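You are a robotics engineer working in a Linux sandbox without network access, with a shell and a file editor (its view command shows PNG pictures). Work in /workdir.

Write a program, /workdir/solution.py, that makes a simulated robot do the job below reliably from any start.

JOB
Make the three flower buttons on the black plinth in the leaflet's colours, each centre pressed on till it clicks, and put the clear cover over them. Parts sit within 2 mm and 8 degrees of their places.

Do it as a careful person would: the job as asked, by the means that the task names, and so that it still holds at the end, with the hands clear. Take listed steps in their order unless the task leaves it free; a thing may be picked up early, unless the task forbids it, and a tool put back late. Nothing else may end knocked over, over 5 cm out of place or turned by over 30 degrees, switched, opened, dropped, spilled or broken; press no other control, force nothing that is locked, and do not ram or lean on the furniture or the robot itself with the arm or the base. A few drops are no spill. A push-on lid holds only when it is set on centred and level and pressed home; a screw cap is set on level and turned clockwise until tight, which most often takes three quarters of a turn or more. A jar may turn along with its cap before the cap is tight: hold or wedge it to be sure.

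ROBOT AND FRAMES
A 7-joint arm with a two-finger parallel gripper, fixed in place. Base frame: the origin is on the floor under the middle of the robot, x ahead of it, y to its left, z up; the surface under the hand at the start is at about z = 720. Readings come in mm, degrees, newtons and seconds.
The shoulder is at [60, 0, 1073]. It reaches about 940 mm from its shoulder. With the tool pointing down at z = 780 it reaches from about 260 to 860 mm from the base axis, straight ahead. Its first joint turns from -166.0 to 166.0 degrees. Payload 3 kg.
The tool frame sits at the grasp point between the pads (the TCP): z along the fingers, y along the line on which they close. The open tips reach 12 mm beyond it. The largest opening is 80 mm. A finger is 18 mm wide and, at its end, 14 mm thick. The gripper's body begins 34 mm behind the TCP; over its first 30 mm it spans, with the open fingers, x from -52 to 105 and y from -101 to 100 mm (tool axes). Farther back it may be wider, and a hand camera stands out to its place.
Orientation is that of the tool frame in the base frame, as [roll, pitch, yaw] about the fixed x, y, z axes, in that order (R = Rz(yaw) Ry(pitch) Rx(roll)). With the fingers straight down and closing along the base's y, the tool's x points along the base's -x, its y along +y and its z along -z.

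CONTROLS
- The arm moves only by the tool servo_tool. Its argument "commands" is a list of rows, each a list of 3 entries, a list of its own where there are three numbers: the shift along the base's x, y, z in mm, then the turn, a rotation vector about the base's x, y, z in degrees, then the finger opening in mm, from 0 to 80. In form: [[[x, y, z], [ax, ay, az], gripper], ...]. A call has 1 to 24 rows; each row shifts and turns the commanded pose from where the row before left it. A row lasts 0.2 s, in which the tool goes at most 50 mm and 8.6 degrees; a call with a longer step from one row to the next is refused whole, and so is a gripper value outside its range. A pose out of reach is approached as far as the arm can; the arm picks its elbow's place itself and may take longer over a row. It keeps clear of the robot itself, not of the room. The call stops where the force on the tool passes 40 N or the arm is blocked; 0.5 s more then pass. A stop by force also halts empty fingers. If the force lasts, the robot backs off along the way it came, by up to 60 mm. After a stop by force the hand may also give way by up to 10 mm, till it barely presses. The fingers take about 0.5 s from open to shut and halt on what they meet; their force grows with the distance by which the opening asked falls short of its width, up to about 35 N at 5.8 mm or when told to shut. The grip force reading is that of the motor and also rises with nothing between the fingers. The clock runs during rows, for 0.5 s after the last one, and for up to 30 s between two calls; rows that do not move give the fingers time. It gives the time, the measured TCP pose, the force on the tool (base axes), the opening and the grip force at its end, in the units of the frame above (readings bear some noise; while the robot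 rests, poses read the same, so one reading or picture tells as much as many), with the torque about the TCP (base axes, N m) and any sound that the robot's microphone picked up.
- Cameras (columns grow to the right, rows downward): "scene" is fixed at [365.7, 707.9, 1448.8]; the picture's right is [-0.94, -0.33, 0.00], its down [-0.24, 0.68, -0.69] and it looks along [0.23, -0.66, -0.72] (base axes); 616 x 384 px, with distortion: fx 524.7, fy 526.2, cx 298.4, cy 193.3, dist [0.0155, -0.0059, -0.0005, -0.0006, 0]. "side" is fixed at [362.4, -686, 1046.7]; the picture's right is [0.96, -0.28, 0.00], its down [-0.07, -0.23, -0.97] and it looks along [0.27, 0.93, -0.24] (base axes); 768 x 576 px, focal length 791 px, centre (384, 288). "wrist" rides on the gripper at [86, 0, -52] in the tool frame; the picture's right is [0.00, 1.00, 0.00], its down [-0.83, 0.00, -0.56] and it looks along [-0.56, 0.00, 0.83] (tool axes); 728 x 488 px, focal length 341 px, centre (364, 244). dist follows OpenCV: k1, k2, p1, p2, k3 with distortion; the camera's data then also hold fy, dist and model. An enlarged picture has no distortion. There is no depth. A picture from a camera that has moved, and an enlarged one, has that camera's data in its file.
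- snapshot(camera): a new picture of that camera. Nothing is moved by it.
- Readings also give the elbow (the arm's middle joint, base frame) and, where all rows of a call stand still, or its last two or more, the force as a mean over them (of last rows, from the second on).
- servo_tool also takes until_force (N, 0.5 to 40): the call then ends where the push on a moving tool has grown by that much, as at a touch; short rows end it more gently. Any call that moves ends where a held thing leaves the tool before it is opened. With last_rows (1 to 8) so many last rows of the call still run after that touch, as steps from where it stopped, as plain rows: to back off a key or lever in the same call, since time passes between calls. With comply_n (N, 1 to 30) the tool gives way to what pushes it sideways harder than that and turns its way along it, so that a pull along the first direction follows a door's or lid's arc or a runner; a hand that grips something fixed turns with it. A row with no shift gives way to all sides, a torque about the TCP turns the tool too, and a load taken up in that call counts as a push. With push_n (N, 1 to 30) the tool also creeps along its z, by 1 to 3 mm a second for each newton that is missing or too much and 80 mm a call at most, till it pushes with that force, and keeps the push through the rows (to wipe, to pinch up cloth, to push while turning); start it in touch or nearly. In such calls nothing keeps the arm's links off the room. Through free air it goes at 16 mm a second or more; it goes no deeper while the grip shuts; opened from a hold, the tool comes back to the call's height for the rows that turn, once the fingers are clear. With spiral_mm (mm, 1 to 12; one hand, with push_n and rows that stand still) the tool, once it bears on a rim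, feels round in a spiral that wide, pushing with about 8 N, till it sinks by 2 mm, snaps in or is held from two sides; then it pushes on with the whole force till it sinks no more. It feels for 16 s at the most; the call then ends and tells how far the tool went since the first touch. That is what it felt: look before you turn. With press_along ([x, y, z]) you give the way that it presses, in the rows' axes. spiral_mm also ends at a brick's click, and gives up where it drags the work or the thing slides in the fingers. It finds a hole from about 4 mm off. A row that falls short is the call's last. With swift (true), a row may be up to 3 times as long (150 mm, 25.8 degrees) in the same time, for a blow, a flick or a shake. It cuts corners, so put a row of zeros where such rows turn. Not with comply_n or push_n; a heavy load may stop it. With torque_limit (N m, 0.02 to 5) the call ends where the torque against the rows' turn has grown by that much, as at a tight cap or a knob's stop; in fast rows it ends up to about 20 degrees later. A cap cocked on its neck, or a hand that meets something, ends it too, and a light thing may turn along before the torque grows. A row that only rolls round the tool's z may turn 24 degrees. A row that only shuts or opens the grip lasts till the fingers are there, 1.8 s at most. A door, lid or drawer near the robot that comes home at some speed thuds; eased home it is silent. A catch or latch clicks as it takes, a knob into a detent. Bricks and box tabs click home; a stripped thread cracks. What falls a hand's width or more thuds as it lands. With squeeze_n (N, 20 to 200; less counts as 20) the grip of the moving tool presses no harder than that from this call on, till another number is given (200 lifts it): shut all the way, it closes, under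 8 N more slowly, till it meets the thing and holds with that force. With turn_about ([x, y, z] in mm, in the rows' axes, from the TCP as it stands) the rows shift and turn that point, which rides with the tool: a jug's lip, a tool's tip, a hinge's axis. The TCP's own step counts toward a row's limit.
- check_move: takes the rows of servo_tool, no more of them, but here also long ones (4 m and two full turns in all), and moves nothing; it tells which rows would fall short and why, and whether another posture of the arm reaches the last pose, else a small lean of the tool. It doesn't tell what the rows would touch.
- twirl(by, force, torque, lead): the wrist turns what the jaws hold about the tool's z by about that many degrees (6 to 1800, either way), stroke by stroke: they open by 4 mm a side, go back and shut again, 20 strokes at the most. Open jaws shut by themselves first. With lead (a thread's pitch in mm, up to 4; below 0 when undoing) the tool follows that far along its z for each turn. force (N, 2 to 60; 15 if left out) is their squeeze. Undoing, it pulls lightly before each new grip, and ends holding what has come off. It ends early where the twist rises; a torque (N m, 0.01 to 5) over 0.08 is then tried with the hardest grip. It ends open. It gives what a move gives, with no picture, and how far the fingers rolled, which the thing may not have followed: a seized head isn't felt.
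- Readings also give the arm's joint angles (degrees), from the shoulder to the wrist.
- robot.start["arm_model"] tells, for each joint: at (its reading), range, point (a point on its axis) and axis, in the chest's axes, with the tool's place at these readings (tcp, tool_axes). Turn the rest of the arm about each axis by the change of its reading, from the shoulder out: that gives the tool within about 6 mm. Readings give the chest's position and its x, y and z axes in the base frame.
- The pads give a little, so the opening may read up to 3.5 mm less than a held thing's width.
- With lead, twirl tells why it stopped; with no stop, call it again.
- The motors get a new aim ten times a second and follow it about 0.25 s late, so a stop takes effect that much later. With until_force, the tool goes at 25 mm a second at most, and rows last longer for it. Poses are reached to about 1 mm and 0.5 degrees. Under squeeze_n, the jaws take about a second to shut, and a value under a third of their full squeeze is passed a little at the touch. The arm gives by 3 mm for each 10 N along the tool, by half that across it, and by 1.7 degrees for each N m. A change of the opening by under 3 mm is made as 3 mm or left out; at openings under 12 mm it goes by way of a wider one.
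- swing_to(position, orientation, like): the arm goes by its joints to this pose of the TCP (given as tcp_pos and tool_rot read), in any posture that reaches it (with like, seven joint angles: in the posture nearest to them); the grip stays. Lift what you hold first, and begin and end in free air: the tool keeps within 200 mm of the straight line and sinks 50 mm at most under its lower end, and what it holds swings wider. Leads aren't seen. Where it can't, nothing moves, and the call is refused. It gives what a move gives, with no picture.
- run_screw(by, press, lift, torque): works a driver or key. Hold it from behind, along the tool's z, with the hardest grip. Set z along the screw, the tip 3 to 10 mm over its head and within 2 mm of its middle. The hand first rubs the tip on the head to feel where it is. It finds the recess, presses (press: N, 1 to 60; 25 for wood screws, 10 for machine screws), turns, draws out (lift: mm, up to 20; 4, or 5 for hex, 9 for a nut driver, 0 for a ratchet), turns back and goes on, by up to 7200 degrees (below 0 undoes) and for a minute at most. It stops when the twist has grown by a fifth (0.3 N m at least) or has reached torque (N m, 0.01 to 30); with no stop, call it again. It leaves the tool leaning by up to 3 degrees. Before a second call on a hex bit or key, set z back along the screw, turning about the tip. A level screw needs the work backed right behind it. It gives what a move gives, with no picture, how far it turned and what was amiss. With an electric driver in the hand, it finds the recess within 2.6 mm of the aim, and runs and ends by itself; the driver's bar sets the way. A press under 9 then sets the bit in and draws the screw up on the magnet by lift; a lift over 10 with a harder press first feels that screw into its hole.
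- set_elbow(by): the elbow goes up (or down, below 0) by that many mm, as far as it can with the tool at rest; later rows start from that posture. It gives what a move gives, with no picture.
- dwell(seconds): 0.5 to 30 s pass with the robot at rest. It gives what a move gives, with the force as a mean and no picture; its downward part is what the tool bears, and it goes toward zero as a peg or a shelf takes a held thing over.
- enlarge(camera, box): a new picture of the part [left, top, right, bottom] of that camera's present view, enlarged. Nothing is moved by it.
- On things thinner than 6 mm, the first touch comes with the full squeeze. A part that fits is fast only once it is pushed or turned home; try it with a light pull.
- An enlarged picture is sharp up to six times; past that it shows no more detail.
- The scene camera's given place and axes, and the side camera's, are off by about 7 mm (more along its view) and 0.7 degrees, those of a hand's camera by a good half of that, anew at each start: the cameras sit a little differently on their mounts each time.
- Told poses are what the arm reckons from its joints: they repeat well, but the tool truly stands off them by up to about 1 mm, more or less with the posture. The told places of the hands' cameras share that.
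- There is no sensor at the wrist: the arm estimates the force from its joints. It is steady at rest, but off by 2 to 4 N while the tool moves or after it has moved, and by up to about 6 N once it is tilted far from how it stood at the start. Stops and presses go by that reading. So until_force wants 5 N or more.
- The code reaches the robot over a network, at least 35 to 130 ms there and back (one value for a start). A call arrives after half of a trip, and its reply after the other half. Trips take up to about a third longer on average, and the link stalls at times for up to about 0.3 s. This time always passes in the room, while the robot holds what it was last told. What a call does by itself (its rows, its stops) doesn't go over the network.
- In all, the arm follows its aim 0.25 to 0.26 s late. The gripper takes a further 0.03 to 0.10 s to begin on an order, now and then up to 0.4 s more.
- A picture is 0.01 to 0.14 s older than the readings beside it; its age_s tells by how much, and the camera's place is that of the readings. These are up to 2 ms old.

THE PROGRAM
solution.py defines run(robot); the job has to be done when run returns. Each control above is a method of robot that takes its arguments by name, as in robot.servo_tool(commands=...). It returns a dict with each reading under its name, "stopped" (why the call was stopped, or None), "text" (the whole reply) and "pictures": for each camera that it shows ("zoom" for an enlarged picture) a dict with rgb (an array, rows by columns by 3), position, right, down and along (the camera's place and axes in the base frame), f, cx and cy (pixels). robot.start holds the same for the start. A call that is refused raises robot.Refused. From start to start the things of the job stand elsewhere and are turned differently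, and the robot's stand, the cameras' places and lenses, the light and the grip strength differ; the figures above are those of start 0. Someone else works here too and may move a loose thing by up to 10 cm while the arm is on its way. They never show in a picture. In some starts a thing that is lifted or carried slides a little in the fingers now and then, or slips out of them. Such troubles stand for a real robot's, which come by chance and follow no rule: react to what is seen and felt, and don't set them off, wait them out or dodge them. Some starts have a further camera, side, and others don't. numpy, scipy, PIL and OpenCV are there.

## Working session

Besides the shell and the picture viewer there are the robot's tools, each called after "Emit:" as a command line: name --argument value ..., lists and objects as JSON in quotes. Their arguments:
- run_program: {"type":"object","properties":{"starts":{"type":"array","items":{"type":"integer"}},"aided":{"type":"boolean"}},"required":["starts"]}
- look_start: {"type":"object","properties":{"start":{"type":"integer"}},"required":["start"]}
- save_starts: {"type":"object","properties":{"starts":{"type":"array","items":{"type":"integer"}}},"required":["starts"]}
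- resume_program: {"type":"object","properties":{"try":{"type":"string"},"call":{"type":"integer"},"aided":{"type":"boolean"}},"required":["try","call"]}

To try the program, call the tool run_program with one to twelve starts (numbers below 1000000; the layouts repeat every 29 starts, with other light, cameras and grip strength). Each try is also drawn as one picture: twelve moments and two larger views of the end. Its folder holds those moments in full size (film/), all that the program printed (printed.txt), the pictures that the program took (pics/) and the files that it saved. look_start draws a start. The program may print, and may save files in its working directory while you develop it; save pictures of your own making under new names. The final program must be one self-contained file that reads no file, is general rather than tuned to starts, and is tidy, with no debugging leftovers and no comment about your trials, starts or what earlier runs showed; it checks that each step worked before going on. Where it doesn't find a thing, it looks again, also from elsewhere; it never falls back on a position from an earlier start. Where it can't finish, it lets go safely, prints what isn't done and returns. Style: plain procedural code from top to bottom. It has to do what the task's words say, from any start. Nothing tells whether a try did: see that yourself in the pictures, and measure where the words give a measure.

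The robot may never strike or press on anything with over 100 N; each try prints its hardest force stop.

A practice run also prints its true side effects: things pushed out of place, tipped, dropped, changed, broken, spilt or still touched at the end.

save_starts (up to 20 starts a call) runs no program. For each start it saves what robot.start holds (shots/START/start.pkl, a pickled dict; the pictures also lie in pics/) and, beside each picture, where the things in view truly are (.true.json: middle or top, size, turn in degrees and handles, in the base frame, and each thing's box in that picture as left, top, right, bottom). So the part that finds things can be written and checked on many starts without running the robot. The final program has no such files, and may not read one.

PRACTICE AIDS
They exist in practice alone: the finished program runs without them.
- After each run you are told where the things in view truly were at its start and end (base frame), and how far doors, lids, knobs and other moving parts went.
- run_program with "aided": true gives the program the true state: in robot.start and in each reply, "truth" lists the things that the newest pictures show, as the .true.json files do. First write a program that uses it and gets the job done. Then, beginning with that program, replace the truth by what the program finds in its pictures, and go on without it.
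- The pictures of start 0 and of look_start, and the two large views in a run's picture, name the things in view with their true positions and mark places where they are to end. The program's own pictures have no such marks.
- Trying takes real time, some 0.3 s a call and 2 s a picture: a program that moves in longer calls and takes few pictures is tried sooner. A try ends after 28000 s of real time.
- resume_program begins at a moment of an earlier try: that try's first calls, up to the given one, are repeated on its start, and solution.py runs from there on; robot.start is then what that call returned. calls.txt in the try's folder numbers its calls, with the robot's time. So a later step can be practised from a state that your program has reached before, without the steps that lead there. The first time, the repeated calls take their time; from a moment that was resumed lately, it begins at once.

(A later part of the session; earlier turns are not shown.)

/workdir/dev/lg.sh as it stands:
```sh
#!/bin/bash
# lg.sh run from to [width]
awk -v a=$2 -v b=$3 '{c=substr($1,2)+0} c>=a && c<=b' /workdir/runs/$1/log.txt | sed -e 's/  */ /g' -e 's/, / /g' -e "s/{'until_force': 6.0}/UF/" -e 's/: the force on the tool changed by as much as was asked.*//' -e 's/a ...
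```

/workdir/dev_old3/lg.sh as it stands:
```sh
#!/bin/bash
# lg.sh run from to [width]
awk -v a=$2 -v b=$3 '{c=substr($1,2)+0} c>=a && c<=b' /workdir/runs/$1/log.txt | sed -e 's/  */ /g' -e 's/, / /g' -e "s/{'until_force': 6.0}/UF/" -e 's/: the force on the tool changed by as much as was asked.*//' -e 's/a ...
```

Emit:
run_program --starts '[58,59,60,61,62,63,64,65,66,67,68,69]' --aided true

```text
start 58: the program ran to its end; ended at 666 s after 449 calls; force stops 0; side effects: none; picture: runs/036_start58/film.png
truly, at the start (base frame, mm): sample plinth middle [544.0, 162.0, 733.0], turned 0.0 degrees; button back middle [706.0, 70.0, 730.0], turned -160.0 degrees; large orange petal ring middle [599.0, 338.0, 742.0], turned -87.0 degrees; small white petal ring middle [678.0, 273.0, 742.0], turned -56.0 degrees; button back middle [639.0, 46.0, 730.0], turned 107.0 degrees; large pink petal ring middle [674.0, 342.0, 742.0], turned -70.0 degrees; small yellow petal ring middle [528.0, 265.0, 742.0], turned -39.0 degrees; button back middle [745.0, -133.0, 730.0], turned -66.0 degrees; large green petal ring middle [524.0, 334.0, 742.0], turned -53.0 degrees; small red petal ring middle [603.0, 269.0, 742.0], turned -22.0 degrees; clear cover middle [774.0, 108.0, 737.0], turned -86.0 degrees; button centre middle [782.0, -64.0, 725.0], turned -152.0 degrees; button centre middle [671.0, -112.0, 725.0], turned -86.0 degrees; button centre middle [825.0, -109.0, 725.0], turned -112.0 degrees; green sieve middle [580.0, -207.0, 734.0], turned -81.0 degrees; orange sieve middle [580.0, -327.0, 734.0], turned -96.0 degrees
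truly, at the end (base frame, mm): sample plinth middle [544.0, 162.0, 733.0], turned 0.0 degrees; button back middle [543.0, 162.0, 751.0], turned -147.0 degrees; large orange petal ring middle [488.0, 161.0, 751.0], turned -72.0 degrees; small white petal ring middle [488.0, 162.0, 754.0], turned -108.0 degrees; button back middle [488.0, 162.0, 751.0], turned 127.0 degrees; large pink petal ring middle [544.0, 161.0, 751.0], turned -70.0 degrees; small yellow petal ring middle [544.0, 162.0, 754.0], turned -34.0 degrees; button back middle [599.0, 162.0, 751.0], turned -38.0 degrees; large green petal ring middle [599.0, 162.0, 751.0], turned -72.0 degrees; small red petal ring middle [600.0, 162.0, 754.0], turned -36.0 degrees; clear cover middle [543.0, 162.0, 757.0], turned 180.0 degrees; button centre middle [543.0, 162.0, 761.0], turned -133.0 degrees; button centre middle [599.0, 162.0, 761.0], turned -74.0 degrees; button centre middle [488.0, 162.0, 761.0], turned -141.0 degrees; peg board middle [600.0, 305.0, 733.0], turned -87.0 degrees; parts rail middle [665.0, -45.0, 729.0], turned 0.0 degrees

start 59: the program ran to its end; ended at 443 s after 346 calls; force stops 0; side effects: none; picture: runs/036_start59/film.png
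truly, at the start (base frame, mm): sample plinth middle [588.0, 104.0, 733.0], turned 120.0 degrees; button back middle [804.0, -44.0, 730.0], turned -98.0 degrees; large orange petal ring middle [589.0, 375.0, 742.0], turned -62.0 degrees; small white petal ring middle [689.0, 350.0, 742.0], turned -31.0 degrees; button back middle [591.0, -87.0, 730.0], turned -117.0 degrees; large pink petal ring middle [656.0, 411.0, 742.0], turned -45.0 degrees; small yellow petal ring middle [557.0, 279.0, 742.0], turned -14.0 degrees; button back middle [802.0, -150.0, 730.0], turned 88.0 degrees; large green petal ring middle [524.0, 340.0, 742.0], turned -28.0 degrees; small red petal ring middle [623.0, 315.0, 742.0], turned 3.0 degrees; clear cover middle [774.0, 116.0, 737.0], turned -79.0 degrees; button centre middle [771.0, -133.0, 725.0], turned 82.0 degrees; button centre middle [507.0, -43.0, 725.0], turned -105.0 degrees; button centre middle [466.0, 47.0, 725.0], turned -14.0 degrees; green sieve middle [580.0, -207.0, 734.0], turned -81.0 degrees; parts rail middle [665.0, -45.0, 729.0], turned 0.0 degrees
truly, at the end (base frame, mm): sample plinth middle [588.0, 104.0, 733.0], turned 120.0 degrees; button back middle [562.0, 152.0, 751.0], turned -76.0 degrees; large orange petal ring middle [616.0, 54.0, 751.0], turned -96.0 degrees; small white petal ring middle [615.0, 55.0, 754.0], turned -132.0 degrees; button back middle [616.0, 56.0, 751.0], turned -33.0 degrees; large pink petal ring middle [589.0, 103.0, 751.0], turned -97.0 degrees; small yellow petal ring middle [588.0, 103.0, 754.0], turned -132.0 degrees; button back middle [589.0, 104.0, 751.0], turned 116.0 degrees; large green petal ring middle [561.0, 150.0, 751.0], turned -95.0 degrees; small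 red petal ring middle [562.0, 151.0, 754.0], turned -60.0 degrees; clear cover middle [588.0, 103.0, 757.0], turned -60.0 degrees; button centre middle [616.0, 56.0, 761.0], turned 90.0 degrees; button centre middle [562.0, 152.0, 761.0], turned -76.0 degrees; button centre middle [589.0, 104.0, 761.0], turned -19.0 degrees; peg board middle [604.0, 347.0, 733.0], turned -61.0 degrees; parts rail middle [665.0, -45.0, 729.0], turned 0.0 degrees

start 60: the program ran to its end; ended at 1614 s after 619 calls; force stops 0; side effects: none; picture: runs/036_start60/film.png
truly, at the start (base frame, mm): sample plinth middle [761.0, 124.0, 733.0], turned -4.0 degrees; button back middle [561.0, -46.0, 730.0], turned 47.0 degrees; large orange petal ring middle [709.0, 417.0, 742.0], turned -68.0 degrees; small white petal ring middle [805.0, 380.0, 742.0], turned -37.0 degrees; button back middle [765.0, 238.0, 730.0], turned 143.0 degrees; large pink petal ring middle [779.0, 445.0, 742.0], turned -51.0 degrees; small yellow petal ring middle [666.0, 325.0, 742.0], turned -20.0 degrees; button back middle [805.0, -1.0, 730.0], turned 38.0 degrees; large green petal ring middle [640.0, 389.0, 742.0], turned -34.0 degrees; small red petal ring middle [735.0, 353.0, 742.0], turned -3.0 degrees; clear cover middle [583.0, 148.0, 737.0], turned -93.0 degrees; button centre middle [719.0, 215.0, 725.0], turned 105.0 degrees; button centre middle [863.0, 42.0, 725.0], turned -18.0 degrees; button centre middle [824.0, 199.0, 725.0], turned -25.0 degrees
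truly, at the end (base frame, mm): sample plinth middle [761.0, 124.0, 733.0], turned -4.0 degrees; button back middle [815.0, 120.0, 751.0], turned 64.0 degrees; large orange petal ring middle [706.0, 127.0, 751.0], turned -72.0 degrees; small white petal ring middle [707.0, 128.0, 754.0], turned -40.0 degrees; button back middle [761.0, 124.0, 751.0], turned 130.0 degrees; large pink petal ring middle [761.0, 123.0, 751.0], turned -76.0 degrees; small yellow petal ring middle [666.0, 324.0, 742.0], turned -20.0 degrees; button back middle [706.0, 128.0, 751.0], turned 133.0 degrees; large green petal ring middle [815.0, 118.0, 751.0], turned -76.0 degrees; small red petal ring middle [735.0, 353.0, 742.0], turned -3.0 degrees; clear cover middle [583.0, 148.0, 737.0], turned -93.0 degrees; button centre middle [719.0, 215.0, 725.0], turned 105.0 degrees; button centre middle [863.0, 42.0, 725.0], turned -18.0 degrees; button centre middle [824.0, 199.0, 725.0], turned -25.0 degrees; green sieve middle [630.0, -157.0, 734.0], turned -81.0 degrees; parts rail middle [739.0, 32.0, 729.0], turned 2.0 degrees
Not done: button 2: small yellow ring
Not done: button 3: small red ring
Not done: button 1: centre
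Not done: button 2: centre
Not done: button 3: centre
Not done: the cover

start 61: the program ran to its end; ended at 492 s after 375 calls; force stops 0; side effects: none; picture: runs/036_start61/film.png
truly, at the start (base frame, mm): sample plinth middle [698.0, 102.0, 733.0], turned -91.0 degrees; button back middle [697.0, -130.0, 730.0], turned 171.0 degrees; large orange petal ring middle [715.0, 322.0, 742.0], turned -87.0 degrees; small white petal ring middle [794.0, 257.0, 742.0], turned -56.0 degrees; button back middle [595.0, 30.0, 730.0], turned -75.0 degrees; large pink petal ring middle [790.0, 326.0, 742.0], turned -70.0 degrees; small yellow petal ring middle [645.0, 248.0, 742.0], turned -39.0 degrees; button back middle [591.0, -21.0, 730.0], turned -40.0 degrees; large green petal ring middle [641.0, 318.0, 742.0], turned -53.0 degrees; small red petal ring middle [720.0, 253.0, 742.0], turned -22.0 degrees; clear cover middle [806.0, 85.0, 737.0], turned -95.0 degrees; button centre middle [474.0, 92.0, 725.0], turned 80.0 degrees; button centre middle [550.0, 34.0, 725.0], turned 68.0 degrees; button centre middle [694.0, -112.0, 725.0], turned -66.0 degrees; peg board middle [717.0, 289.0, 733.0], turned -87.0 degrees
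truly, at the end (base frame, mm): sample plinth middle [698.0, 102.0, 733.0], turned -91.0 degrees; button back middle [698.0, 47.0, 751.0], turned -89.0 degrees; large orange petal ring middle [700.0, 155.0, 751.0], turned -91.0 degrees; small white petal ring middle [699.0, 156.0, 754.0], turned -127.0 degrees; button back middle [699.0, 102.0, 751.0], turned -67.0 degrees; large pink petal ring middle [700.0, 102.0, 751.0], turned -20.0 degrees; small yellow petal ring middle [700.0, 102.0, 754.0], turned 16.0 degrees; button back middle [700.0, 157.0, 751.0], turned -28.0 degrees; large green petal ring middle [699.0, 47.0, 751.0], turned -19.0 degrees; small red petal ring middle [698.0, 48.0, 754.0], turned 17.0 degrees; clear cover middle [698.0, 102.0, 757.0], turned -91.0 degrees; button centre middle [698.0, 47.0, 761.0], turned 77.0 degrees; button centre middle [699.0, 102.0, 761.0], turned 66.0 degrees; button centre middle [700.0, 157.0, 761.0], turned 13.0 degrees; parts rail middle [715.0, -45.0, 729.0], turned 0.0 degrees; green sieve middle [630.0, -207.0, 734.0], turned -81.0 degrees

start 62: the program ran to its end; ended at 430 s after 343 calls; force stops 0; side effects: none; picture: runs/036_start62/film.png
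truly, at the start (base frame, mm): sample plinth middle [695.0, 10.0, 733.0], turned -90.0 degrees; button back middle [823.0, -170.0, 730.0], turned 102.0 degrees; large orange petal ring middle [733.0, 225.0, 742.0], turned -88.0 degrees; small white petal ring middle [811.0, 158.0, 742.0], turned -57.0 degrees; button back middle [587.0, 125.0, 730.0], turned 115.0 degrees; large pink petal ring middle [808.0, 228.0, 742.0], turned -71.0 degrees; small yellow petal ring middle [661.0, 153.0, 742.0], turned -40.0 degrees; button back middle [713.0, -188.0, 730.0], turned -48.0 degrees; large green petal ring middle [659.0, 222.0, 742.0], turned -54.0 degrees; small red petal ring middle [736.0, 156.0, 742.0], turned -23.0 degrees; clear cover middle [820.0, 10.0, 737.0], turned -92.0 degrees; button centre middle [549.0, 19.0, 725.0], turned 176.0 degrees; button centre middle [617.0, -79.0, 725.0], turned -157.0 degrees; button centre middle [760.0, 38.0, 725.0], turned 160.0 degrees; green sieve middle [630.0, -307.0, 734.0], turned -81.0 degrees; parts rail middle [715.0, -145.0, 729.0], turned 0.0 degrees
truly, at the end (base frame, mm): sample plinth middle [695.0, 10.0, 733.0], turned -90.0 degrees; button back middle [695.0, -45.0, 751.0], turned 115.0 degrees; large orange petal ring middle [695.0, 64.0, 751.0], turned -91.0 degrees; small white petal ring middle [696.0, 66.0, 754.0], turned 19.0 degrees; button back middle [695.0, 10.0, 751.0], turned 102.0 degrees; large pink petal ring middle [696.0, 9.0, 751.0], turned -18.0 degrees; small yellow petal ring middle [696.0, 10.0, 754.0], turned 17.0 degrees; button back middle [695.0, 65.0, 751.0], turned 48.0 degrees; large green petal ring middle [693.0, -45.0, 751.0], turned -162.0 degrees; small red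 petal ring middle [695.0, -44.0, 754.0], turned 18.0 degrees; clear cover middle [694.0, 11.0, 757.0], turned -90.0 degrees; button centre middle [695.0, -45.0, 761.0], turned 170.0 degrees; button centre middle [695.0, 10.0, 761.0], turned -145.0 degrees; button centre middle [695.0, 65.0, 761.0], turned 167.0 degrees; parts rail middle [715.0, -145.0, 729.0], turned 0.0 degrees; green sieve middle [630.0, -307.0, 734.0], turned -81.0 degrees

start 63: the program ran to its end; ended at 458 s after 356 calls; force stops 0; side effects: none; picture: runs/036_start63/film.png
truly, at the start (base frame, mm): sample plinth middle [699.0, 56.0, 733.0], turned -91.0 degrees; button back middle [626.0, -23.0, 730.0], turned 57.0 degrees; large orange petal ring middle [650.0, 326.0, 742.0], turned -91.0 degrees; small white petal ring middle [725.0, 256.0, 742.0], turned -60.0 degrees; button back middle [606.0, 92.0, 730.0], turned 8.0 degrees; large pink petal ring middle [726.0, 325.0, 742.0], turned -74.0 degrees; small yellow petal ring middle [575.0, 258.0, 742.0], turned -43.0 degrees; button back middle [579.0, 186.0, 730.0], turned 88.0 degrees; large green petal ring middle [576.0, 327.0, 742.0], turned -57.0 degrees; small red petal ring middle [650.0, 257.0, 742.0], turned -26.0 degrees; clear cover middle [817.0, 32.0, 737.0], turned -92.0 degrees; button centre middle [765.0, -139.0, 725.0], turned 140.0 degrees; button centre middle [619.0, -141.0, 725.0], turned 138.0 degrees; button centre middle [595.0, -85.0, 725.0], turned 112.0 degrees; peg board middle [650.0, 293.0, 733.0], turned -91.0 degrees
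truly, at the end (base frame, mm): sample plinth middle [699.0, 56.0, 733.0], turned -91.0 degrees; button back middle [701.0, 111.0, 751.0], turned 62.0 degrees; large orange petal ring middle [701.0, 110.0, 751.0], turned -93.0 degrees; small white petal ring middle [701.0, 110.0, 754.0], turned -56.0 degrees; button back middle [700.0, 56.0, 751.0], turned 24.0 degrees; large pink petal ring middle [701.0, 55.0, 751.0], turned -20.0 degrees; small yellow petal ring middle [701.0, 55.0, 754.0], turned 16.0 degrees; button back middle [699.0, 0.0, 751.0], turned 73.0 degrees; large green petal ring middle [700.0, 0.0, 751.0], turned -20.0 degrees; small red petal ring middle [700.0, 1.0, 754.0], turned 17.0 degrees; clear cover middle [699.0, 56.0, 757.0], turned -91.0 degrees; button centre middle [700.0, 56.0, 761.0], turned -121.0 degrees; button centre middle [699.0, 0.0, 761.0], turned 128.0 degrees; button centre middle [701.0, 111.0, 761.0], turned 131.0 degrees; parts rail middle [715.0, -95.0, 729.0], turned 0.0 degrees; green sieve middle [630.0, -257.0, 734.0], turned -81.0 degrees

start 64: the program ran to its end; ended at 565 s after 399 calls; force stops 0; side effects: none; picture: runs/036_start64/film.png
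truly, at the start (base frame, mm): sample plinth middle [198.0, 572.0, 733.0], turned 89.0 degrees; button back middle [443.0, 573.0, 730.0], turned 77.0 degrees; large orange petal ring middle [-32.0, 650.0, 742.0], turned 24.0 degrees; small white petal ring middle [0.0, 748.0, 742.0], turned 55.0 degrees; button back middle [408.0, 776.0, 730.0], turned -165.0 degrees; large pink petal ring middle [-63.0, 719.0, 742.0], turned 41.0 degrees; small yellow petal ring middle [61.0, 611.0, 742.0], turned 72.0 degrees; button back middle [333.0, 580.0, 730.0], turned -17.0 degrees; large green petal ring middle [-2.0, 583.0, 742.0], turned 58.0 degrees; small red petal ring middle [30.0, 679.0, 742.0], turned 89.0 degrees; clear cover middle [202.0, 773.0, 737.0], turned 5.0 degrees; button centre middle [282.0, 558.0, 725.0], turned -145.0 degrees; button centre middle [283.0, 451.0, 725.0], turned -37.0 degrees; button centre middle [350.0, 678.0, 725.0], turned 15.0 degrees; parts rail middle [395.0, 665.0, 729.0], turned 90.0 degrees; green sieve middle [557.0, 580.0, 734.0], turned 9.0 degrees
truly, at the end (base frame, mm): sample plinth middle [198.0, 572.0, 733.0], turned 89.0 degrees; button back middle [198.0, 573.0, 751.0], turned 133.0 degrees; large orange petal ring middle [198.0, 517.0, 751.0], turned 19.0 degrees; small white petal ring middle [197.0, 517.0, 754.0], turned 55.0 degrees; button back middle [199.0, 627.0, 751.0], turned 17.0 degrees; large pink petal ring middle [199.0, 573.0, 751.0], turned 16.0 degrees; small yellow petal ring middle [198.0, 573.0, 754.0], turned 52.0 degrees; button back middle [196.0, 517.0, 751.0], turned -2.0 degrees; large green petal ring middle [199.0, 629.0, 751.0], turned 89.0 degrees; small red petal ring middle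 [199.0, 628.0, 754.0], turned 125.0 degrees; clear cover middle [198.0, 573.0, 757.0], turned 89.0 degrees; button centre middle [199.0, 627.0, 763.0], turned -128.0 degrees; button centre middle [198.0, 573.0, 761.0], turned -35.0 degrees; button centre middle [196.0, 517.0, 761.0], turned 75.0 degrees; peg board middle [-2.0, 664.0, 733.0], turned 24.0 degrees; parts rail middle [395.0, 665.0, 729.0], turned 90.0 degrees

start 65: the program ran to its end; ended at 447 s after 344 calls; force stops 0; side effects: none; picture: runs/036_start65/film.png
truly, at the start (base frame, mm): sample plinth middle [558.0, 225.0, 733.0], turned 29.0 degrees; button back middle [733.0, -21.0, 730.0], turned 75.0 degrees; large orange petal ring middle [668.0, 471.0, 742.0], turned -105.0 degrees; small white petal ring middle [723.0, 385.0, 742.0], turned -74.0 degrees; button back middle [815.0, 94.0, 730.0], turned 168.0 degrees; large pink petal ring middle [741.0, 452.0, 742.0], turned -88.0 degrees; small yellow petal ring middle [578.0, 424.0, 742.0], turned -57.0 degrees; button back middle [550.0, 93.0, 730.0], turned 61.0 degrees; large green petal ring middle [596.0, 491.0, 742.0], turned -71.0 degrees; small red petal ring middle [651.0, 404.0, 742.0], turned -40.0 degrees; clear cover middle [736.0, 182.0, 737.0], turned -89.0 degrees; button centre middle [682.0, 11.0, 725.0], turned 135.0 degrees; button centre middle [801.0, -22.0, 725.0], turned 96.0 degrees; button centre middle [785.0, 45.0, 725.0], turned -7.0 degrees; peg board middle [659.0, 440.0, 733.0], turned -105.0 degrees
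truly, at the end (base frame, mm): sample plinth middle [558.0, 225.0, 733.0], turned 29.0 degrees; button back middle [558.0, 226.0, 751.0], turned 104.0 degrees; large orange petal ring middle [510.0, 197.0, 751.0], turned -114.0 degrees; small white petal ring middle [511.0, 197.0, 754.0], turned -79.0 degrees; button back middle [606.0, 252.0, 751.0], turned -178.0 degrees; large pink petal ring middle [557.0, 225.0, 751.0], turned -115.0 degrees; small yellow petal ring middle [558.0, 225.0, 754.0], turned -79.0 degrees; button back middle [510.0, 198.0, 751.0], turned 67.0 degrees; large green petal ring middle [606.0, 251.0, 751.0], turned -116.0 degrees; small red petal ring middle [607.0, 251.0, 754.0], turned -80.0 degrees; clear cover middle [558.0, 226.0, 757.0], turned -151.0 degrees; button centre middle [606.0, 252.0, 761.0], turned 66.0 degrees; button centre middle [558.0, 226.0, 761.0], turned 125.0 degrees; button centre middle [510.0, 198.0, 761.0], turned 10.0 degrees; parts rail middle [665.0, 55.0, 729.0], turned 0.0 degrees; peg board middle [659.0, 440.0, 733.0], turned -105.0 degrees

start 66: the program ran to its end; ended at 527 s after 390 calls; force stops 0; side effects: none; picture: runs/036_start66/film.png
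truly, at the start (base frame, mm): sample plinth middle [723.0, 122.0, 733.0], turned 89.0 degrees; button back middle [649.0, 45.0, 730.0], turned -76.0 degrees; large orange petal ring middle [717.0, 367.0, 742.0], turned -99.0 degrees; small white petal ring middle [780.0, 286.0, 742.0], turned -68.0 degrees; button back middle [633.0, 130.0, 730.0], turned 175.0 degrees; large pink petal ring middle [791.0, 355.0, 742.0], turned -82.0 degrees; small yellow petal ring middle [632.0, 311.0, 742.0], turned -51.0 degrees; button back middle [610.0, -58.0, 730.0], turned -49.0 degrees; large green petal ring middle [644.0, 379.0, 742.0], turned -65.0 degrees; small red petal ring middle [707.0, 299.0, 742.0], turned -34.0 degrees; clear cover middle [838.0, 136.0, 737.0], turned -109.0 degrees; button centre middle [852.0, 9.0, 725.0], turned 12.0 degrees; button centre middle [918.0, -41.0, 725.0], turned 3.0 degrees; button centre middle [536.0, -109.0, 725.0], turned 136.0 degrees; parts rail middle [765.0, -45.0, 729.0], turned 0.0 degrees; green sieve middle [680.0, -207.0, 734.0], turned -81.0 degrees
truly, at the end (base frame, mm): sample plinth middle [723.0, 122.0, 733.0], turned 89.0 degrees; button back middle [723.0, 123.0, 751.0], turned -66.0 degrees; large orange petal ring middle [722.0, 67.0, 751.0], turned -126.0 degrees; small white petal ring middle [723.0, 68.0, 754.0], turned -18.0 degrees; button back middle [724.0, 177.0, 751.0], turned -176.0 degrees; large pink petal ring middle [724.0, 122.0, 751.0], turned -55.0 degrees; small yellow petal ring middle [724.0, 123.0, 754.0], turned -18.0 degrees; button back middle [723.0, 68.0, 751.0], turned -43.0 degrees; large green petal ring middle [725.0, 177.0, 751.0], turned 17.0 degrees; small red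 petal ring middle [725.0, 177.0, 754.0], turned -18.0 degrees; clear cover middle [723.0, 121.0, 757.0], turned -91.0 degrees; button centre middle [723.0, 123.0, 761.0], turned -30.0 degrees; button centre middle [724.0, 177.0, 761.0], turned 0.0 degrees; button centre middle [723.0, 68.0, 761.0], turned 155.0 degrees; peg board middle [713.0, 336.0, 733.0], turned -99.0 degrees; parts rail middle [765.0, -45.0, 729.0], turned 0.0 degrees

start 67: the program ran to its end; ended at 1606 s after 777 calls; force stops 0; side effects: none; picture: runs/036_start67/film.png
truly, at the start (base frame, mm): sample plinth middle [510.0, 114.0, 733.0], turned 170.0 degrees; button back middle [595.0, -91.0, 730.0], turned -7.0 degrees; large orange petal ring middle [555.0, 360.0, 742.0], turned -53.0 degrees; small white petal ring middle [657.0, 349.0, 742.0], turned -22.0 degrees; button back middle [760.0, -118.0, 730.0], turned -95.0 degrees; large pink petal ring middle [615.0, 405.0, 742.0], turned -36.0 degrees; small yellow petal ring middle [537.0, 260.0, 742.0], turned -5.0 degrees; button back middle [530.0, -41.0, 730.0], turned -30.0 degrees; large green petal ring middle [495.0, 316.0, 742.0], turned -19.0 degrees; small red petal ring middle [597.0, 305.0, 742.0], turned 12.0 degrees; clear cover middle [777.0, 167.0, 737.0], turned -90.0 degrees; button centre middle [664.0, 52.0, 725.0], turned -150.0 degrees; button centre middle [715.0, 7.0, 725.0], turned 146.0 degrees; button centre middle [806.0, -16.0, 725.0], turned 19.0 degrees; green sieve middle [580.0, -207.0, 734.0], turned -81.0 degrees; parts rail middle [665.0, -45.0, 729.0], turned 0.0 degrees
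truly, at the end (base frame, mm): sample plinth middle [510.0, 115.0, 733.0], turned 170.0 degrees; button back middle [564.0, 106.0, 751.0], turned 73.0 degrees; large orange petal ring middle [565.0, 105.0, 751.0], turned -46.0 degrees; small white petal ring middle [564.0, 105.0, 754.0], turned -82.0 degrees; button back middle [456.0, 124.0, 751.0], turned -54.0 degrees; large pink petal ring middle [512.0, 114.0, 751.0], turned -46.0 degrees; small yellow petal ring middle [512.0, 114.0, 754.0], turned -10.0 degrees; button back middle [511.0, 115.0, 751.0], turned -15.0 degrees; large green petal ring middle [457.0, 123.0, 751.0], turned -18.0 degrees; small red petal ring middle [457.0, 124.0, 754.0], turned -9.0 degrees; clear cover middle [777.0, 167.0, 737.0], turned -90.0 degrees; button centre middle [511.0, 115.0, 761.0], turned -148.0 degrees; button centre middle [564.0, 106.0, 761.0], turned 85.0 degrees; button centre middle [806.0, -16.0, 725.0], turned 19.0 degrees; green sieve middle [580.0, -207.0, 734.0], turned -81.0 degrees; parts rail middle [665.0, -45.0, 729.0], turned 0.0 degrees
Not done: button 3: large green ring
Not done: button 3: centre
Not done: the cover

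start 68: the program ran to its end; ended at 476 s after 369 calls; force stops 0; side effects: none; picture: runs/036_start68/film.png
truly, at the start (base frame, mm): sample plinth middle [634.0, 115.0, 733.0], turned -96.0 degrees; button back middle [807.0, 0.0, 730.0], turned 0.0 degrees; large orange petal ring middle [575.0, 373.0, 742.0], turned -77.0 degrees; small white petal ring middle [665.0, 323.0, 742.0], turned -46.0 degrees; button back middle [732.0, -82.0, 730.0], turned -83.0 degrees; large pink petal ring middle [648.0, 390.0, 742.0], turned -60.0 degrees; small yellow petal ring middle [519.0, 288.0, 742.0], turned -29.0 degrees; button back middle [511.0, 13.0, 730.0], turned 143.0 degrees; large green petal ring middle [503.0, 356.0, 742.0], turned -43.0 degrees; small red petal ring middle [592.0, 306.0, 742.0], turned -12.0 degrees; clear cover middle [761.0, 152.0, 737.0], turned -77.0 degrees; button centre middle [816.0, -147.0, 725.0], turned 70.0 degrees; button centre middle [549.0, 158.0, 725.0], turned 136.0 degrees; button centre middle [710.0, 13.0, 725.0], turned 129.0 degrees; parts rail middle [665.0, -45.0, 729.0], turned 0.0 degrees; peg board middle [583.0, 341.0, 733.0], turned -77.0 degrees
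truly, at the end (base frame, mm): sample plinth middle [634.0, 115.0, 733.0], turned -96.0 degrees; button back middle [639.0, 170.0, 751.0], turned 15.0 degrees; large orange petal ring middle [639.0, 169.0, 751.0], turned -95.0 degrees; small white petal ring middle [640.0, 170.0, 754.0], turned 13.0 degrees; button back middle [633.0, 115.0, 751.0], turned 22.0 degrees; large pink petal ring middle [634.0, 115.0, 751.0], turned -22.0 degrees; small yellow petal ring middle [634.0, 116.0, 754.0], turned 12.0 degrees; button back middle [628.0, 60.0, 751.0], turned 150.0 degrees; large green petal ring middle [629.0, 59.0, 751.0], turned -22.0 degrees; small red petal ring middle [629.0, 60.0, 754.0], turned 14.0 degrees; clear cover middle [633.0, 116.0, 757.0], turned -96.0 degrees; button centre middle [639.0, 170.0, 761.0], turned 102.0 degrees; button centre middle [628.0, 60.0, 761.0], turned 128.0 degrees; button centre middle [633.0, 115.0, 761.0], turned 85.0 degrees; parts rail middle [665.0, -45.0, 729.0], turned 0.0 degrees; green sieve middle [580.0, -207.0, 734.0], turned -81.0 degrees

start 69: the program ran to its end; ended at 807 s after 486 calls; force stops 0; side effects: none; picture: runs/036_start69/film.png
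truly, at the start (base frame, mm): sample plinth middle [467.0, -66.0, 733.0], turned 90.0 degrees; button back middle [523.0, -206.0, 730.0], turned 104.0 degrees; large orange petal ring middle [607.0, 188.0, 742.0], turned -128.0 degrees; small white petal ring middle [624.0, 87.0, 742.0], turned -97.0 degrees; button back middle [682.0, -170.0, 730.0], turned -17.0 degrees; large pink petal ring middle [666.0, 142.0, 742.0], turned -111.0 degrees; small yellow petal ring middle [505.0, 178.0, 742.0], turned -80.0 degrees; button back middle [647.0, 13.0, 730.0], turned 65.0 degrees; large green petal ring middle [548.0, 233.0, 742.0], turned -94.0 degrees; small red petal ring middle [565.0, 133.0, 742.0], turned -63.0 degrees; clear cover middle [771.0, 7.0, 737.0], turned -93.0 degrees; button centre middle [658.0, -70.0, 725.0], turned 131.0 degrees; button centre middle [779.0, -209.0, 725.0], turned -63.0 degrees; button centre middle [653.0, -23.0, 725.0], turned -97.0 degrees; peg board middle [587.0, 162.0, 733.0], turned -128.0 degrees
truly, at the end (base frame, mm): sample plinth middle [467.0, -66.0, 733.0], turned 90.0 degrees; button back middle [467.0, -122.0, 751.0], turned 138.0 degrees; large orange petal ring middle [466.0, -121.0, 751.0], turned 161.0 degrees; small white petal ring middle [467.0, -122.0, 754.0], turned -160.0 degrees; button back middle [467.0, -66.0, 751.0], turned 55.0 degrees; large pink petal ring middle [466.0, -65.0, 751.0], turned 161.0 degrees; small yellow petal ring middle [467.0, -66.0, 754.0], turned -163.0 degrees; button back middle [467.0, -12.0, 751.0], turned -19.0 degrees; large green petal ring middle [466.0, -11.0, 751.0], turned 162.0 degrees; small red petal ring middle [466.0, -12.0, 754.0], turned -162.0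 degrees; clear cover middle [467.0, -65.0, 757.0], turned 90.0 degrees; button centre middle [467.0, -12.0, 761.0], turned 143.0 degrees; button centre middle [467.0, -122.0, 761.0], turned -67.0 degrees; button centre middle [467.0, -66.0, 761.0], turned -53.0 degrees; peg board middle [587.0, 162.0, 733.0], turned -128.0 degrees; parts rail middle [722.0, -140.0, 729.0], turned -2.0 degrees
```

```bash
cd /workdir/dev && python3 sm.py 036 | cut -c1-420
```

```text
036_start58 L0 done 13 cpu 105 t666 snaps3 OK13 y2 | 27:SLIP 29:place-back 42:S+ 42:FINISH+ 234:ins-centre 244:ins-centre 255:STOP 285:ins-centre 299:ins-centre 312:STOP 348:FLOWER- 361:S+ 371:FINISH- 384:S+ 384:FINISH+ 400:draw 404:pick-cover
036_start59 L1 done 13 cpu 45 t442 snaps3 BAD large orange(-2,1,0 y0 t0) +0 | 308:draw 312:pick-cover
036_start60 L2 done 7 cpu 555 t1614 snaps0 BAD small yellow(-109,193,-12 y20 t0) large green(-1,-2,0 y0 t0) small red(-97,227,-12 y35 t0) +4 | 155:ins-small 164:ins-small 177:STOP 189:SLIP 191:place-small 218:S- 233:surv 235:INSP-small 262:S- 277:surv 279:INSP-small 306:S- 320:surv 322:INSP-small 349:S- 361:surv 367:S- 395:S- 423:S- 451:S- 479:S- 486:S- 493:S- 500:S-
036_start61 L3 done 13 cpu 63 t492 snaps3 OK13 y1 | 61:INSP-back 75:surv 132:ins-large 142:ins-large 158:STOP 201:ins-small
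036_start62 L4 done 13 cpu 45 t430 snaps3 OK13 y1 | 304:draw 308:pick-cover
036_start63 L5 done 13 cpu 46 t458 snaps3 OK13 y2 | 314:draw 318:pick-cover
036_start64 L6 done 13 cpu 91 t565 snaps3 BAD centre(0,-0,2 y0 t0) +0 | 209:place-small 222:S+ 231:FINISH- 244:S+ 244:FINISH+ 332:pop 349:draw 353:pick-cover
036_start65 L7 done 13 cpu 58 t447 snaps3 OK13 y1 | 286:INSP-cover 300:surv 304:draw 308:pick-cover
036_start66 L8 done 13 cpu 80 t527 snaps3 OK13 y1 | 107:SLIP 109:place-large 122:S+ 293:pick-centre 297:INSP-centre 311:surv
036_start67 L9 done 10 cpu 489 t1605 snaps2 BAD large green(-1,1,0 y28 t0) clear cover(-254,-98,-20 y80 t0) centre(-259,78,-36 y0 t0) +0 | 178:ins-small 191:ins-small 240:SLIP 242:place-small 255:S+ 271:ins-small 282:ins-small 301:surv 320:surv 341:surv 360:surv 367:SLIP 382:surv 384:place-small 402:S+ 482:FLOWER- 488:S- 501:surv 503:INSP-large 530:S- 544:surv 546:INSP-large 573:S- 585:surv
036_start68 L10 done 13 cpu 60 t476 snaps3 OK13 y2 | 310:INSP-cover 324:surv 328:draw 332:pick-cover
036_start69 L11 done 13 cpu 158 t807 snaps3 OK13 y2 | 23:pick-back 26:INSP-back 40:surv 236:place-small 249:S+ 257:FINISH- 270:S+ 270:FINISH+ 329:FLOWER- 342:S+ 349:FINISH- 363:S+ 363:FINISH+ 376:SLIP 378:place-centre 392:S+ 426:draw 430:pick-cover
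```

```bash
cd /workdir/dev; ./lg.sh 036_start60 140 192 200
```

```text
[140 214s] s11 g80 [761.9 361.4 828.1] [179.8 -0.1 -154.5] F [0.4 1.2 0.0] o 80.0 J [18 66 18 51 -18 65 8]
[141 214s] looks_right small 0.95 [803.15 380.7 743.08] yaw 34.6 tilt 0.1 | tool [-45.93 -0.91 85.01] yaw 170.9 tilt 179.7 pic 141
[141 214s] plan small [803.15 380.69 743.08] yaw 34.6 tilt 0.0 [342. -15. 0.] gap 31.6 reach 9.4 clutter 0.0
[142 216s] s6 g38 [800.9 381.2 785.8] [-179.6 14.9 -163.3] F [0.2 1.4 1.7] o 38.5 J [21 72 13 50 -21 45 20]
[143 216s] grasp small 0.94 [803.3 380.75 742.95] yaw 34.8 tilt 0.0 | tool [ 9.11 -0.81 42.11] yaw 161.1 tilt 165.1 pic 143
[144 219s] s10 UF g38 [801.1 380.8 753.8] [179.9 15.0 -163.4] F [-0.5 0.2 0.3] o 38.5 J [21 77 13 45 -20 44 19]
[145 220s] s3 g0 [801.1 380.9 753.8] [179.9 15.0 -163.4] F [-0.5 0.3 0.2] o 27.0 J [21 77 13 45 -20 44 19]
[145 220s] PICK small white [ 0.85 -0.85 10.99] yaw 161.4 tilt 165.0
[146 222s] s3 g0 [800.9 380.6 765.9] [179.9 15.0 -163.5] F [0.5 0.9 -0.6] o 27.0 J [21 75 13 47 -20 44 19]
[147 223s] s2 g0 [801.2 380.6 794.4] [179.9 15.0 -163.4] F [2.4 0.8 -0.2] o 27.0 J [21 71 13 51 -20 45 19]
[148 226s] s11 g0 [702.6 127.2 792.7] [179.7 15.3 -166.1] F [-0.5 1.5 2.2] o 27.0 J [-5 40 14 112 -25 15 15]
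[149 226s] see_plinth seats 0.86 [761.96 123.19 747.75] yaw -4.2 tilt 0.4 | tool [-42.56 -18.26 58.45] yaw -161.2 tilt 165.0 pic 149
[150 226s] see_seat post 0.90 [707.55 127.54 749.51] yaw -4.2 tilt 0.4 | tool [ 6.82 -1. 43.16] yaw -161.2 tilt 165.0 pic 150
[151 226s] see_held small 0.86 [ 1.33 -0.9 10.99] yaw 161.1 tilt 165.3 | tool [ 1.33 -0.9 10.99] yaw 161.1 tilt 165.3 pic 151
[152 228s] s2 g0 [705.6 128.3 775.2] [179.7 15.3 -166.6] F [0.6 -0.2 0.8] o 27.0 J [-3 43 12 110 -26 14 16]
[153 229s] s2 g0 [705.6 128.1 776.3] [179.5 14.9 -166.6] F [2.2 0.5 1.3] o 27.0 J [-4 42 13 110 -25 14 15]
[154 230s] s8 UF g0 [705.9 127.9 773.9] [179.5 14.9 -166.6] F [-1.0 0.8 1.8] o 27.0 J [-4 43 13 110 -25 14 15] !! stopped in row 4
[155 233s] s10 {'until_force': 12.0} g0 [706.9 127.9 773.7] [179.6 15.3 -166.6] F [-1.2 -0.3 11.5] o 27.0 J [-3 43 12 110 -26 14 16]
[155 233s] INSERT small False off [ 1.12 -0.06 8.73] F [-1.2 -0.3 11.5]
[156 234s] s5 g0 [706.4 127.2 785.5] [179.5 15.0 -166.6] F [0.0 0.8 0.0] o 27.0 J [-4 41 14 111 -25 15 15]
[157 235s] s1 g0 [705.6 127.7 794.8] [179.5 15.1 -166.6] F [0.0 0.3 0.4] o 27.0 J [-5 40 14 111 -24 16 14]
[158 237s] s4 g0 [705.8 127.7 792.3] [179.6 15.0 -166.6] F [1.9 1.1 1.4] o 27.0 J [-4 40 14 111 -25 16 15]
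[159 237s] see_plinth seats 0.86 [762.07 123.5 747.73] yaw -4.2 tilt 0.5 | tool [-40.23 -17.58 57.01] yaw -161.7 tilt 165.3 pic 159
[160 237s] see_seat post 0.92 [707.73 127.9 749.48] yaw -4.2 tilt 0.5 | tool [ 9.44 -0.7 42.11] yaw -161.7 tilt 165.3 pic 160
[161 237s] see_held small 0.88 [ 1.33 -0.9 10.99] yaw 161.2 tilt 165.3 | tool [ 1.33 -0.9 10.99] yaw 161.2 tilt 165.3 pic 161
[162 239s] s2 g0 [706.2 128.3 776.1] [179.6 15.1 -166.6] F [0.9 -0.1 1.4] o 27.0 J [-4 43 13 110 -25 14 15]
[163 240s] s8 UF g0 [706.3 128.5 773.9] [179.9 15.1 -166.5] F [0.2 0.3 2.0] o 27.0 J [-3 43 12 110 -25 14 15] !! stopped in row 6
[164 243s] s10 {'until_force': 12.0} g0 [706.6 128.4 773.8] [179.9 15.3 -166.5] F [-0.2 0.0 1.1] o 27.0 J [-3 43 12 110 -25 14 16] !! stopped in row 10
[164 243s] INSERT small False off [0.65 0.02 8.87] F [-0.2 0. 1.1]
[165 245s] s5 g0 [705.6 127.8 791.3] [179.9 15.3 -166.5] F [-0.8 0.5 -0.5] o 27.0 J [-4 40 13 111 -25 15 15]
[166 246s] s1 g0 [705.8 128.1 794.6] [179.9 15.3 -166.5] F [0.2 0.4 -1.4] o 27.0 J [-4 40 13 112 -25 15 15]
[167 247s] s4 g0 [706.0 128.0 792.5] [179.7 14.9 -166.6] F [0.5 -0.1 0.1] o 27.0 J [-4 40 14 111 -24 16 14]
[168 247s] see_plinth seats 0.87 [762.11 123.58 747.83] yaw -4.1 tilt 0.5 | tool [-39.86 -17.84 57.27] yaw -161.9 tilt 165.5 pic 168
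[169 247s] see_seat post 0.93 [707.56 127.65 749.58] yaw -4.1 tilt 0.5 | tool [10.03 -1.02 42.3 ] yaw -161.9 tilt 165.5 pic 169
[170 247s] see_held small 0.87 [ 1.33 -0.92 10.95] yaw 161.3 tilt 164.9 | tool [ 1.33 -0.92 10.95] yaw 161.3 tilt 164.9 pic 170
[171 249s] s2 g0 [705.4 128.9 776.4] [179.5 15.6 -166.1] F [1.0 2.1 0.2] o 27.0 J [-3 42 13 111 -25 13 15]
[172 250s] s2 g0 [706.4 127.5 776.0] [179.4 15.5 -166.6] F [1.2 1.1 2.0] o 27.0 J [-3 42 12 111 -25 13 15]
[173 251s] s2 g0 [705.2 128.3 775.3] [179.8 15.5 -166.2] F [1.7 -0.4 0.7] o 27.0 J [-3 42 12 111 -25 13 15]
[174 252s] s2 g0 [706.0 127.9 776.2] [179.8 15.5 -166.2] F [1.2 -0.4 1.0] o 27.0 J [-3 42 12 111 -25 14 15]
[175 254s] s8 UF g0 [706.4 128.0 773.9] [179.3 15.6 -166.4] F [-0.7 0.7 1.5] o 27.0 J [-4 43 13 110 -25 13 14] !! stopped in row 6
[176 257s] s10 {'until_force': 12.0} g0 [706.2 128.4 773.8] [179.3 15.6 -166.4] F [0.3 -0.2 2.7] o 27.0 J [-3 43 13 110 -25 13 14] !! stopped in row 10
[177 262s] s3 {'push_n': 8.0 'spiral_mm': 3.0 'press_along': [0.0 0.0 -1.0]} g0 [703.0 128.3 766.6] [179.8 15.5 -166.3] F [0.2 -0.3 1.8] o 27.0 J [-2 43 11 111 -25 12 15] !! the tool went since the fi
[177 262s] INSERT small True off [-2.75 0.18 1.62] F [ 0.2 -0.3 1.8]
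[178 264s] s3 g35 [703.0 128.2 766.6] [179.7 15.5 -166.3] F [0.5 0.2 1.6] o 35.0 J [-2 43 11 111 -25 12 15]
[179 266s] s6 g35 [703.5 128.7 798.2] [179.7 15.4 -166.3] F [-0.6 -0.7 0.8] o 35.0 J [-4 39 13 112 -24 15 14]
[180 266s] sits_right small 0.92 [706.29 127.85 754.15] yaw 32.5 tilt 0.8 | tool [ 9.7 -1.39 43.32] yaw 160.7 tilt 165.3 pic 180
[180 266s] PLACE small white 0 True
[181 269s] s10 g80 [708.7 346.5 828.0] [-179.8 0.0 -153.8] F [1.4 0.9 0.4] o 80.0 J [14 52 19 78 -19 53 12]
[182 269s] looks_right small 0.97 [664.27 325.02 742.64] yaw 51.8 tilt 0.3 | tool [49.46 0.42 85.41] yaw 154.4 tilt 179.6 pic 182
[182 269s] plan small [664.26 325.02 742.65] yaw 51.8 tilt 0.1 [342. 0. 0.] gap 41.9 reach 110.0 clutter 0.0
[183 271s] s5 g38 [664.3 326.3 784.7] [179.8 0.0 -146.3] F [0.3 0.5 -0.1] o 38.5 J [11 49 20 92 -22 43 7]
[184 271s] grasp small 0.96 [664.34 325.12 742.67] yaw 51.8 tilt 0.0 | tool [ 0.66 -1.44 42.06] yaw 161.9 tilt 179.7 pic 184
[185 272s] s2 g38 [663.4 325.8 784.1] [179.8 0.0 -146.3] F [1.8 1.3 0.9] o 38.5 J [11 49 20 92 -22 43 7]
[186 274s] s10 UF g38 [664.4 325.5 751.3] [-179.9 -0.4 -146.3] F [-0.5 0.8 0.4] o 38.5 J [11 53 20 90 -24 41 8]
[187 276s] s3 g0 [664.6 325.4 751.3] [-179.7 -0.1 -146.0] F [-0.3 1.3 0.0] o 27.0 J [12 53 19 90 -24 41 8]
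[187 276s] PICK small yellow [ 0.49 -0.85 8.51] yaw 162.0 tilt 180.0
[188 277s] s3 g0 [663.9 325.3 763.7] [-179.7 -0.2 -146.0] F [-0.3 0.9 0.4] o 27.0 J [11 52 20 91 -24 42 8]
[189 278s] s2 g0 [663.7 325.1 793.2] [-179.7 -0.1 -146.0] F [0.0 0.6 0.2] o 0.0 J [10 48 21 92 -23 44 8] !! stopped in row 2: the held thing left the tool; the commanded pose is now the measured one
[189 278s] NOTE LOST [('small' 'yellow' 1)] [663.78 324.07 784.69]
[190 280s] s3 g35 [663.8 325.1 793.2] [-179.7 -0.1 -146.0] F [-0.5 0.2 -0.2] o 35.0 J [10 48 21 92 -23 44 8]
[191 281s] s4 g35 [663.5 325.4 825.4] [-179.7 -0.1 -146.0] F [-0.1 0.5 -1.1] o 35.0 J [10 45 22 94 -22 46 7]
[191 281s] NOTE LEAVE small [663.78 324.07 784.69] yaw 0.0 tilt 0.0 TRUE [([666.0 324.0 742.0] -20.0 0)]
[191 281s] PLACE small yellow 1 False
[192 285s] s13 g80 [643.6 337.8 927.6] [179.9 -0.2 145.9] F [-1.1 0.9 1.0] o 79.5 J [20 31 12 97 -8 53 69]
```

```bash
cd /workdir/dev && cat debug.py | head -120
```

```text
# ======== development logging
import time as _time, sys as _sys
np.set_printoptions(precision=2, suppress=True, linewidth=200)
_log = {"calls": 0, "ims": [], "t": 0}
def _show(p): return None if p is None else '%s yaw %.1f tilt %.1f' % (p[:3, 3], bearing(p[:3, 0]), np.degrees(np.arccos(np.clip(p[2, 2], -1, 1))))
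def _say(*a):
    with open("log.txt", "a") as f: print('[%d %.0fs]' % (_log["calls"], _log["t"]), *a, file=f)
class _Spy:
    def __init__(s, r): s._r = r; s.start = r.start; s.Refused = r.Refused
    def __getattr__(s, n):
        def f(**k):
            out = getattr(s._r, n)(**k); _log["calls"] += 1; _log["t"] = out.get("t", _log["t"]) if isinstance(out, dict) else _log["t"]
            if isinstance(out, dict) and out.get("truth"): _log.setdefault("truths", []).append((_log["calls"], out["truth"]))
            if n == "servo_tool":
                lines = [l for l in out["text"].split("\n") if l.split(":")[0] not in ("t","tcp_pos","tool_rot","ft_force","moment","opening","finger_force","joint angles","elbow","chest position","chest axes","mean force") and not l.startswith("joints allow")]
                _say('   servo', len(k["commands"]), {a: b for a, b in k.items() if a != "commands"} or '', 'g%.0f' % k["commands"][-1][2], out["tcp_pos"], out["tool_rot"], 'F', out["ft_force"], 'o', out["opening"], 'J', [round(j) for j in out["joint angles"]], *['!! ' + l for l in lines])
            if n in ("swing_to", "check_move", "set_elbow"): _say('   ' + n, out.get("tcp_pos"), out.get("joint angles"), out["text"][:100] if n == "check_move" else out["stopped"])
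            return out
        return f
def _wrap(name, after):
    inner = globals()[name]
    def f(*a, **k):
        out = inner(*a, **k); after(out, *a, **k); return out
    globals()[name] = f
def _caller():
    for depth in range(3, 8):
        who = _sys._getframe(depth).f_code.co_name
        if who[0] != "<" and who != "f": return who
def _drawn(who, score, views, kind, pose):
    _say('agree', who, kind, '%.2f' % score, _show(pose), '| tool', _show(inverse(views[-1]["tool"]) @ pose), 'pic', views[-1].get("n"))
    _log.setdefault("fits", []).append((who, kind, score, pose, [v.get("n") for v in views]))
    im = views[-1]["rgb"].copy()
    for u in visible_outline(views[-1], kind, pose)[1]: cv2.circle(im, tuple(np.round(u * 16).astype(int).tolist()), 26, (0, 255, 0), -1, cv2.LINE_AA, 4)
    im = cv2.resize(im, (485, 325), interpolation=cv2.INTER_AREA)
    cv2.putText(im, '%d %s %s %.2f' % (_log["calls"], who, kind, score), (3, 34), 0, 0.5, (255, 255, 0), 1)
    cv2.imwrite('fit_%04d_%d_%s_%s.jpg' % (_log["calls"], len(_log["ims"]), who, kind.replace(" ", "")), im[:, :, ::-1]); _log["ims"].append(0)
def _agreed(out, views, kind, pose):
    who = _caller()
    if views and who in ("see_plinth", "check_plinth", "draw_nearer") and len(views) == 1: _drawn(who, out, views, kind, pose)
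def _fitted(out, views, kind, *a):
    who = _caller()
    if views and who in ("see_held", "sits_right", "looks_right", "grasp", "see_seat"): _drawn(who, out[0], views, kind, out[1])
def _viewed(out, picture):
    out["n"] = _log["calls"]
    _log.setdefault("views", {})[_log["calls"]] = {**{k: out[k] for k in ("told", "pose", "f", "middle", "tool", "opening", "load")}, "built": list(state["built"])}
def _surveyed(out, *a):
    _say('SURVEY plinth', _show(state.get("plinth")), state["plinth checked"], [(t["kind"][0] + (t["colour"] or "")[:1], *np.round(t["pose"][:2, 3]).astype(int).tolist()) for t in state["things"]])
    im = np.hstack([state["colours"].astype(np.uint8), np.uint8(state["clutter"][..., None] * [255, 255, 255])])
    for t in state["things"] + [{"kind": "plinth", "colour": "", "pose": state["plinth"]}]:
        c = np.int32(t["pose"][:2, 3] - state["corner"]).tolist(); cv2.circle(im, c, 24, (0, 255, 0), 1); cv2.putText(im, t["kind"] + (t["colour"] or ""), (c[0] + 24, c[1]), 0, 0.4, (255, 255, 0), 1)
    cv2.imwrite('map_%04d.jpg' % _log["calls"], im[:, :, ::-1])
def _planned(out, t):
    if out is None: return _say('plan', t["kind"], None)
    tool, opening = grasp_pose(t, *out), sum(GRIPS[t["kind"]][:2])
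    _say('plan', t["kind"], _show(t["pose"]), np.array(out), 'gap %.1f reach %.1f clutter %.1f' % (clearance(tool, opening, t["pose"]), spare_reach(tool), clutter_cost(tool, opening, t)))
def _truth(kind, colour, near):
    r = state["robot"]._r
    if not r.start.get("truth"): return
    T = r.snapshot(camera="scene").get("truth", []) + r.snapshot(camera="wrist").get("truth", [])
    key = {"back": "button back", "centre": "button centre", "cover": "cover"}.get(kind, str(colour) + " petal")
    T = sorted((t for t in T if key in t["name"]), key=lambda t: np.linalg.norm(np.array(t["centre"]) - near))
    return [(t["centre"], t.get("yaw"), t.get("tilt")) for t in T[:1]]
_note = note
def note(reply):
    had = holding(); out = _note(reply)
    if had and not holding(): _say('NOTE LOST', steps_left()[:1], state["dropped"])
    return out
_wrap("agreement", _agreed)
_wrap("best_fit", _fitted)
_wrap("hand_view", _viewed)
_wrap("survey", _surveyed)
_wrap("plan_grasp", _planned)
_wrap("rim_shading", lambda out, *a: _say('shading', out))
_wrap("label_side", lambda out, *a: _say('label %.2f' % out))
_wrap("solve_mount", lambda out, v, m: _say('mount', difference(np.eye(4), out[0]), 'score %.2f' % out[1]))
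_wrap("pick", lambda out, t, *a: _say('PICK', t["kind"], t.get("colour"), _show(out)))
_wrap("search", lambda out, t: _say('NOTE SEARCH%s' % '-+'[bool(out)], t["kind"], _show(t["pose"]), 'TRUE', _truth(t["kind"], t["colour"], t["pose"][:3, 3])))
_wrap("leave", lambda out, t, p: _say('NOTE LEAVE', t["kind"], _show(t["pose"]), 'TRUE', _truth(t["kind"], t["colour"], t["pose"][:3, 3])))
_wrap("turn_over", lambda out, t, v: _say('NOTE TURN', t["kind"], _show(t["pose"])))
_wrap("drag_clear", lambda out, t: _say('NOTE DRAG', t["kind"], _show(t["pose"]), 'TRUE', _truth(t["kind"], t["colour"], t["pose"][:3, 3])))
_wrap("uncover", lambda out: _say('NOTE UNCOVER'))
_wrap("finish_on_seat", lambda out, t, *a: _say('NOTE FINISH%s' % '-+'[bool(out)], t["kind"]))
_wrap("flower_right", lambda out, s: out or _say('NOTE FLOWER-', s))
_wrap("inspect", lambda out, t: out or _say('NOTE INSP-' + t["kind"]))
_wrap("insert", lambda out, k, g, h, f: _say('INSERT', k, out, 'off', (state["tool"] @ h)[:3, 3] - g[:3, 3], 'F', state["force"]))
_wrap("place", lambda out, t, h, s: _say('PLACE', t["kind"], t.get("colour"), s, out))
_run = run
def run(robot):
    import pickle
    try:
        spy = _Spy(robot); _run(spy)
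        if robot.start.get("truth"): _log["end"] = spy.snapshot(camera="scene").get("truth", []) + spy.snapshot(camera="wrist").get("truth", [])
    finally:
        _say('END done', len(state.get("built", [])), 'cpu %.0f' % _time.process_time())
        pickle.dump({"views": _log.get("views"), "truths": _log.get("truths"), "fits": _log.get("fits"), "end": _log.get("end"), **{k: state.get(k) for k in ("mount", "leaflet", "camera", "middle", "plinth", "table tint")}}, open("log.pkl", "wb"))
```

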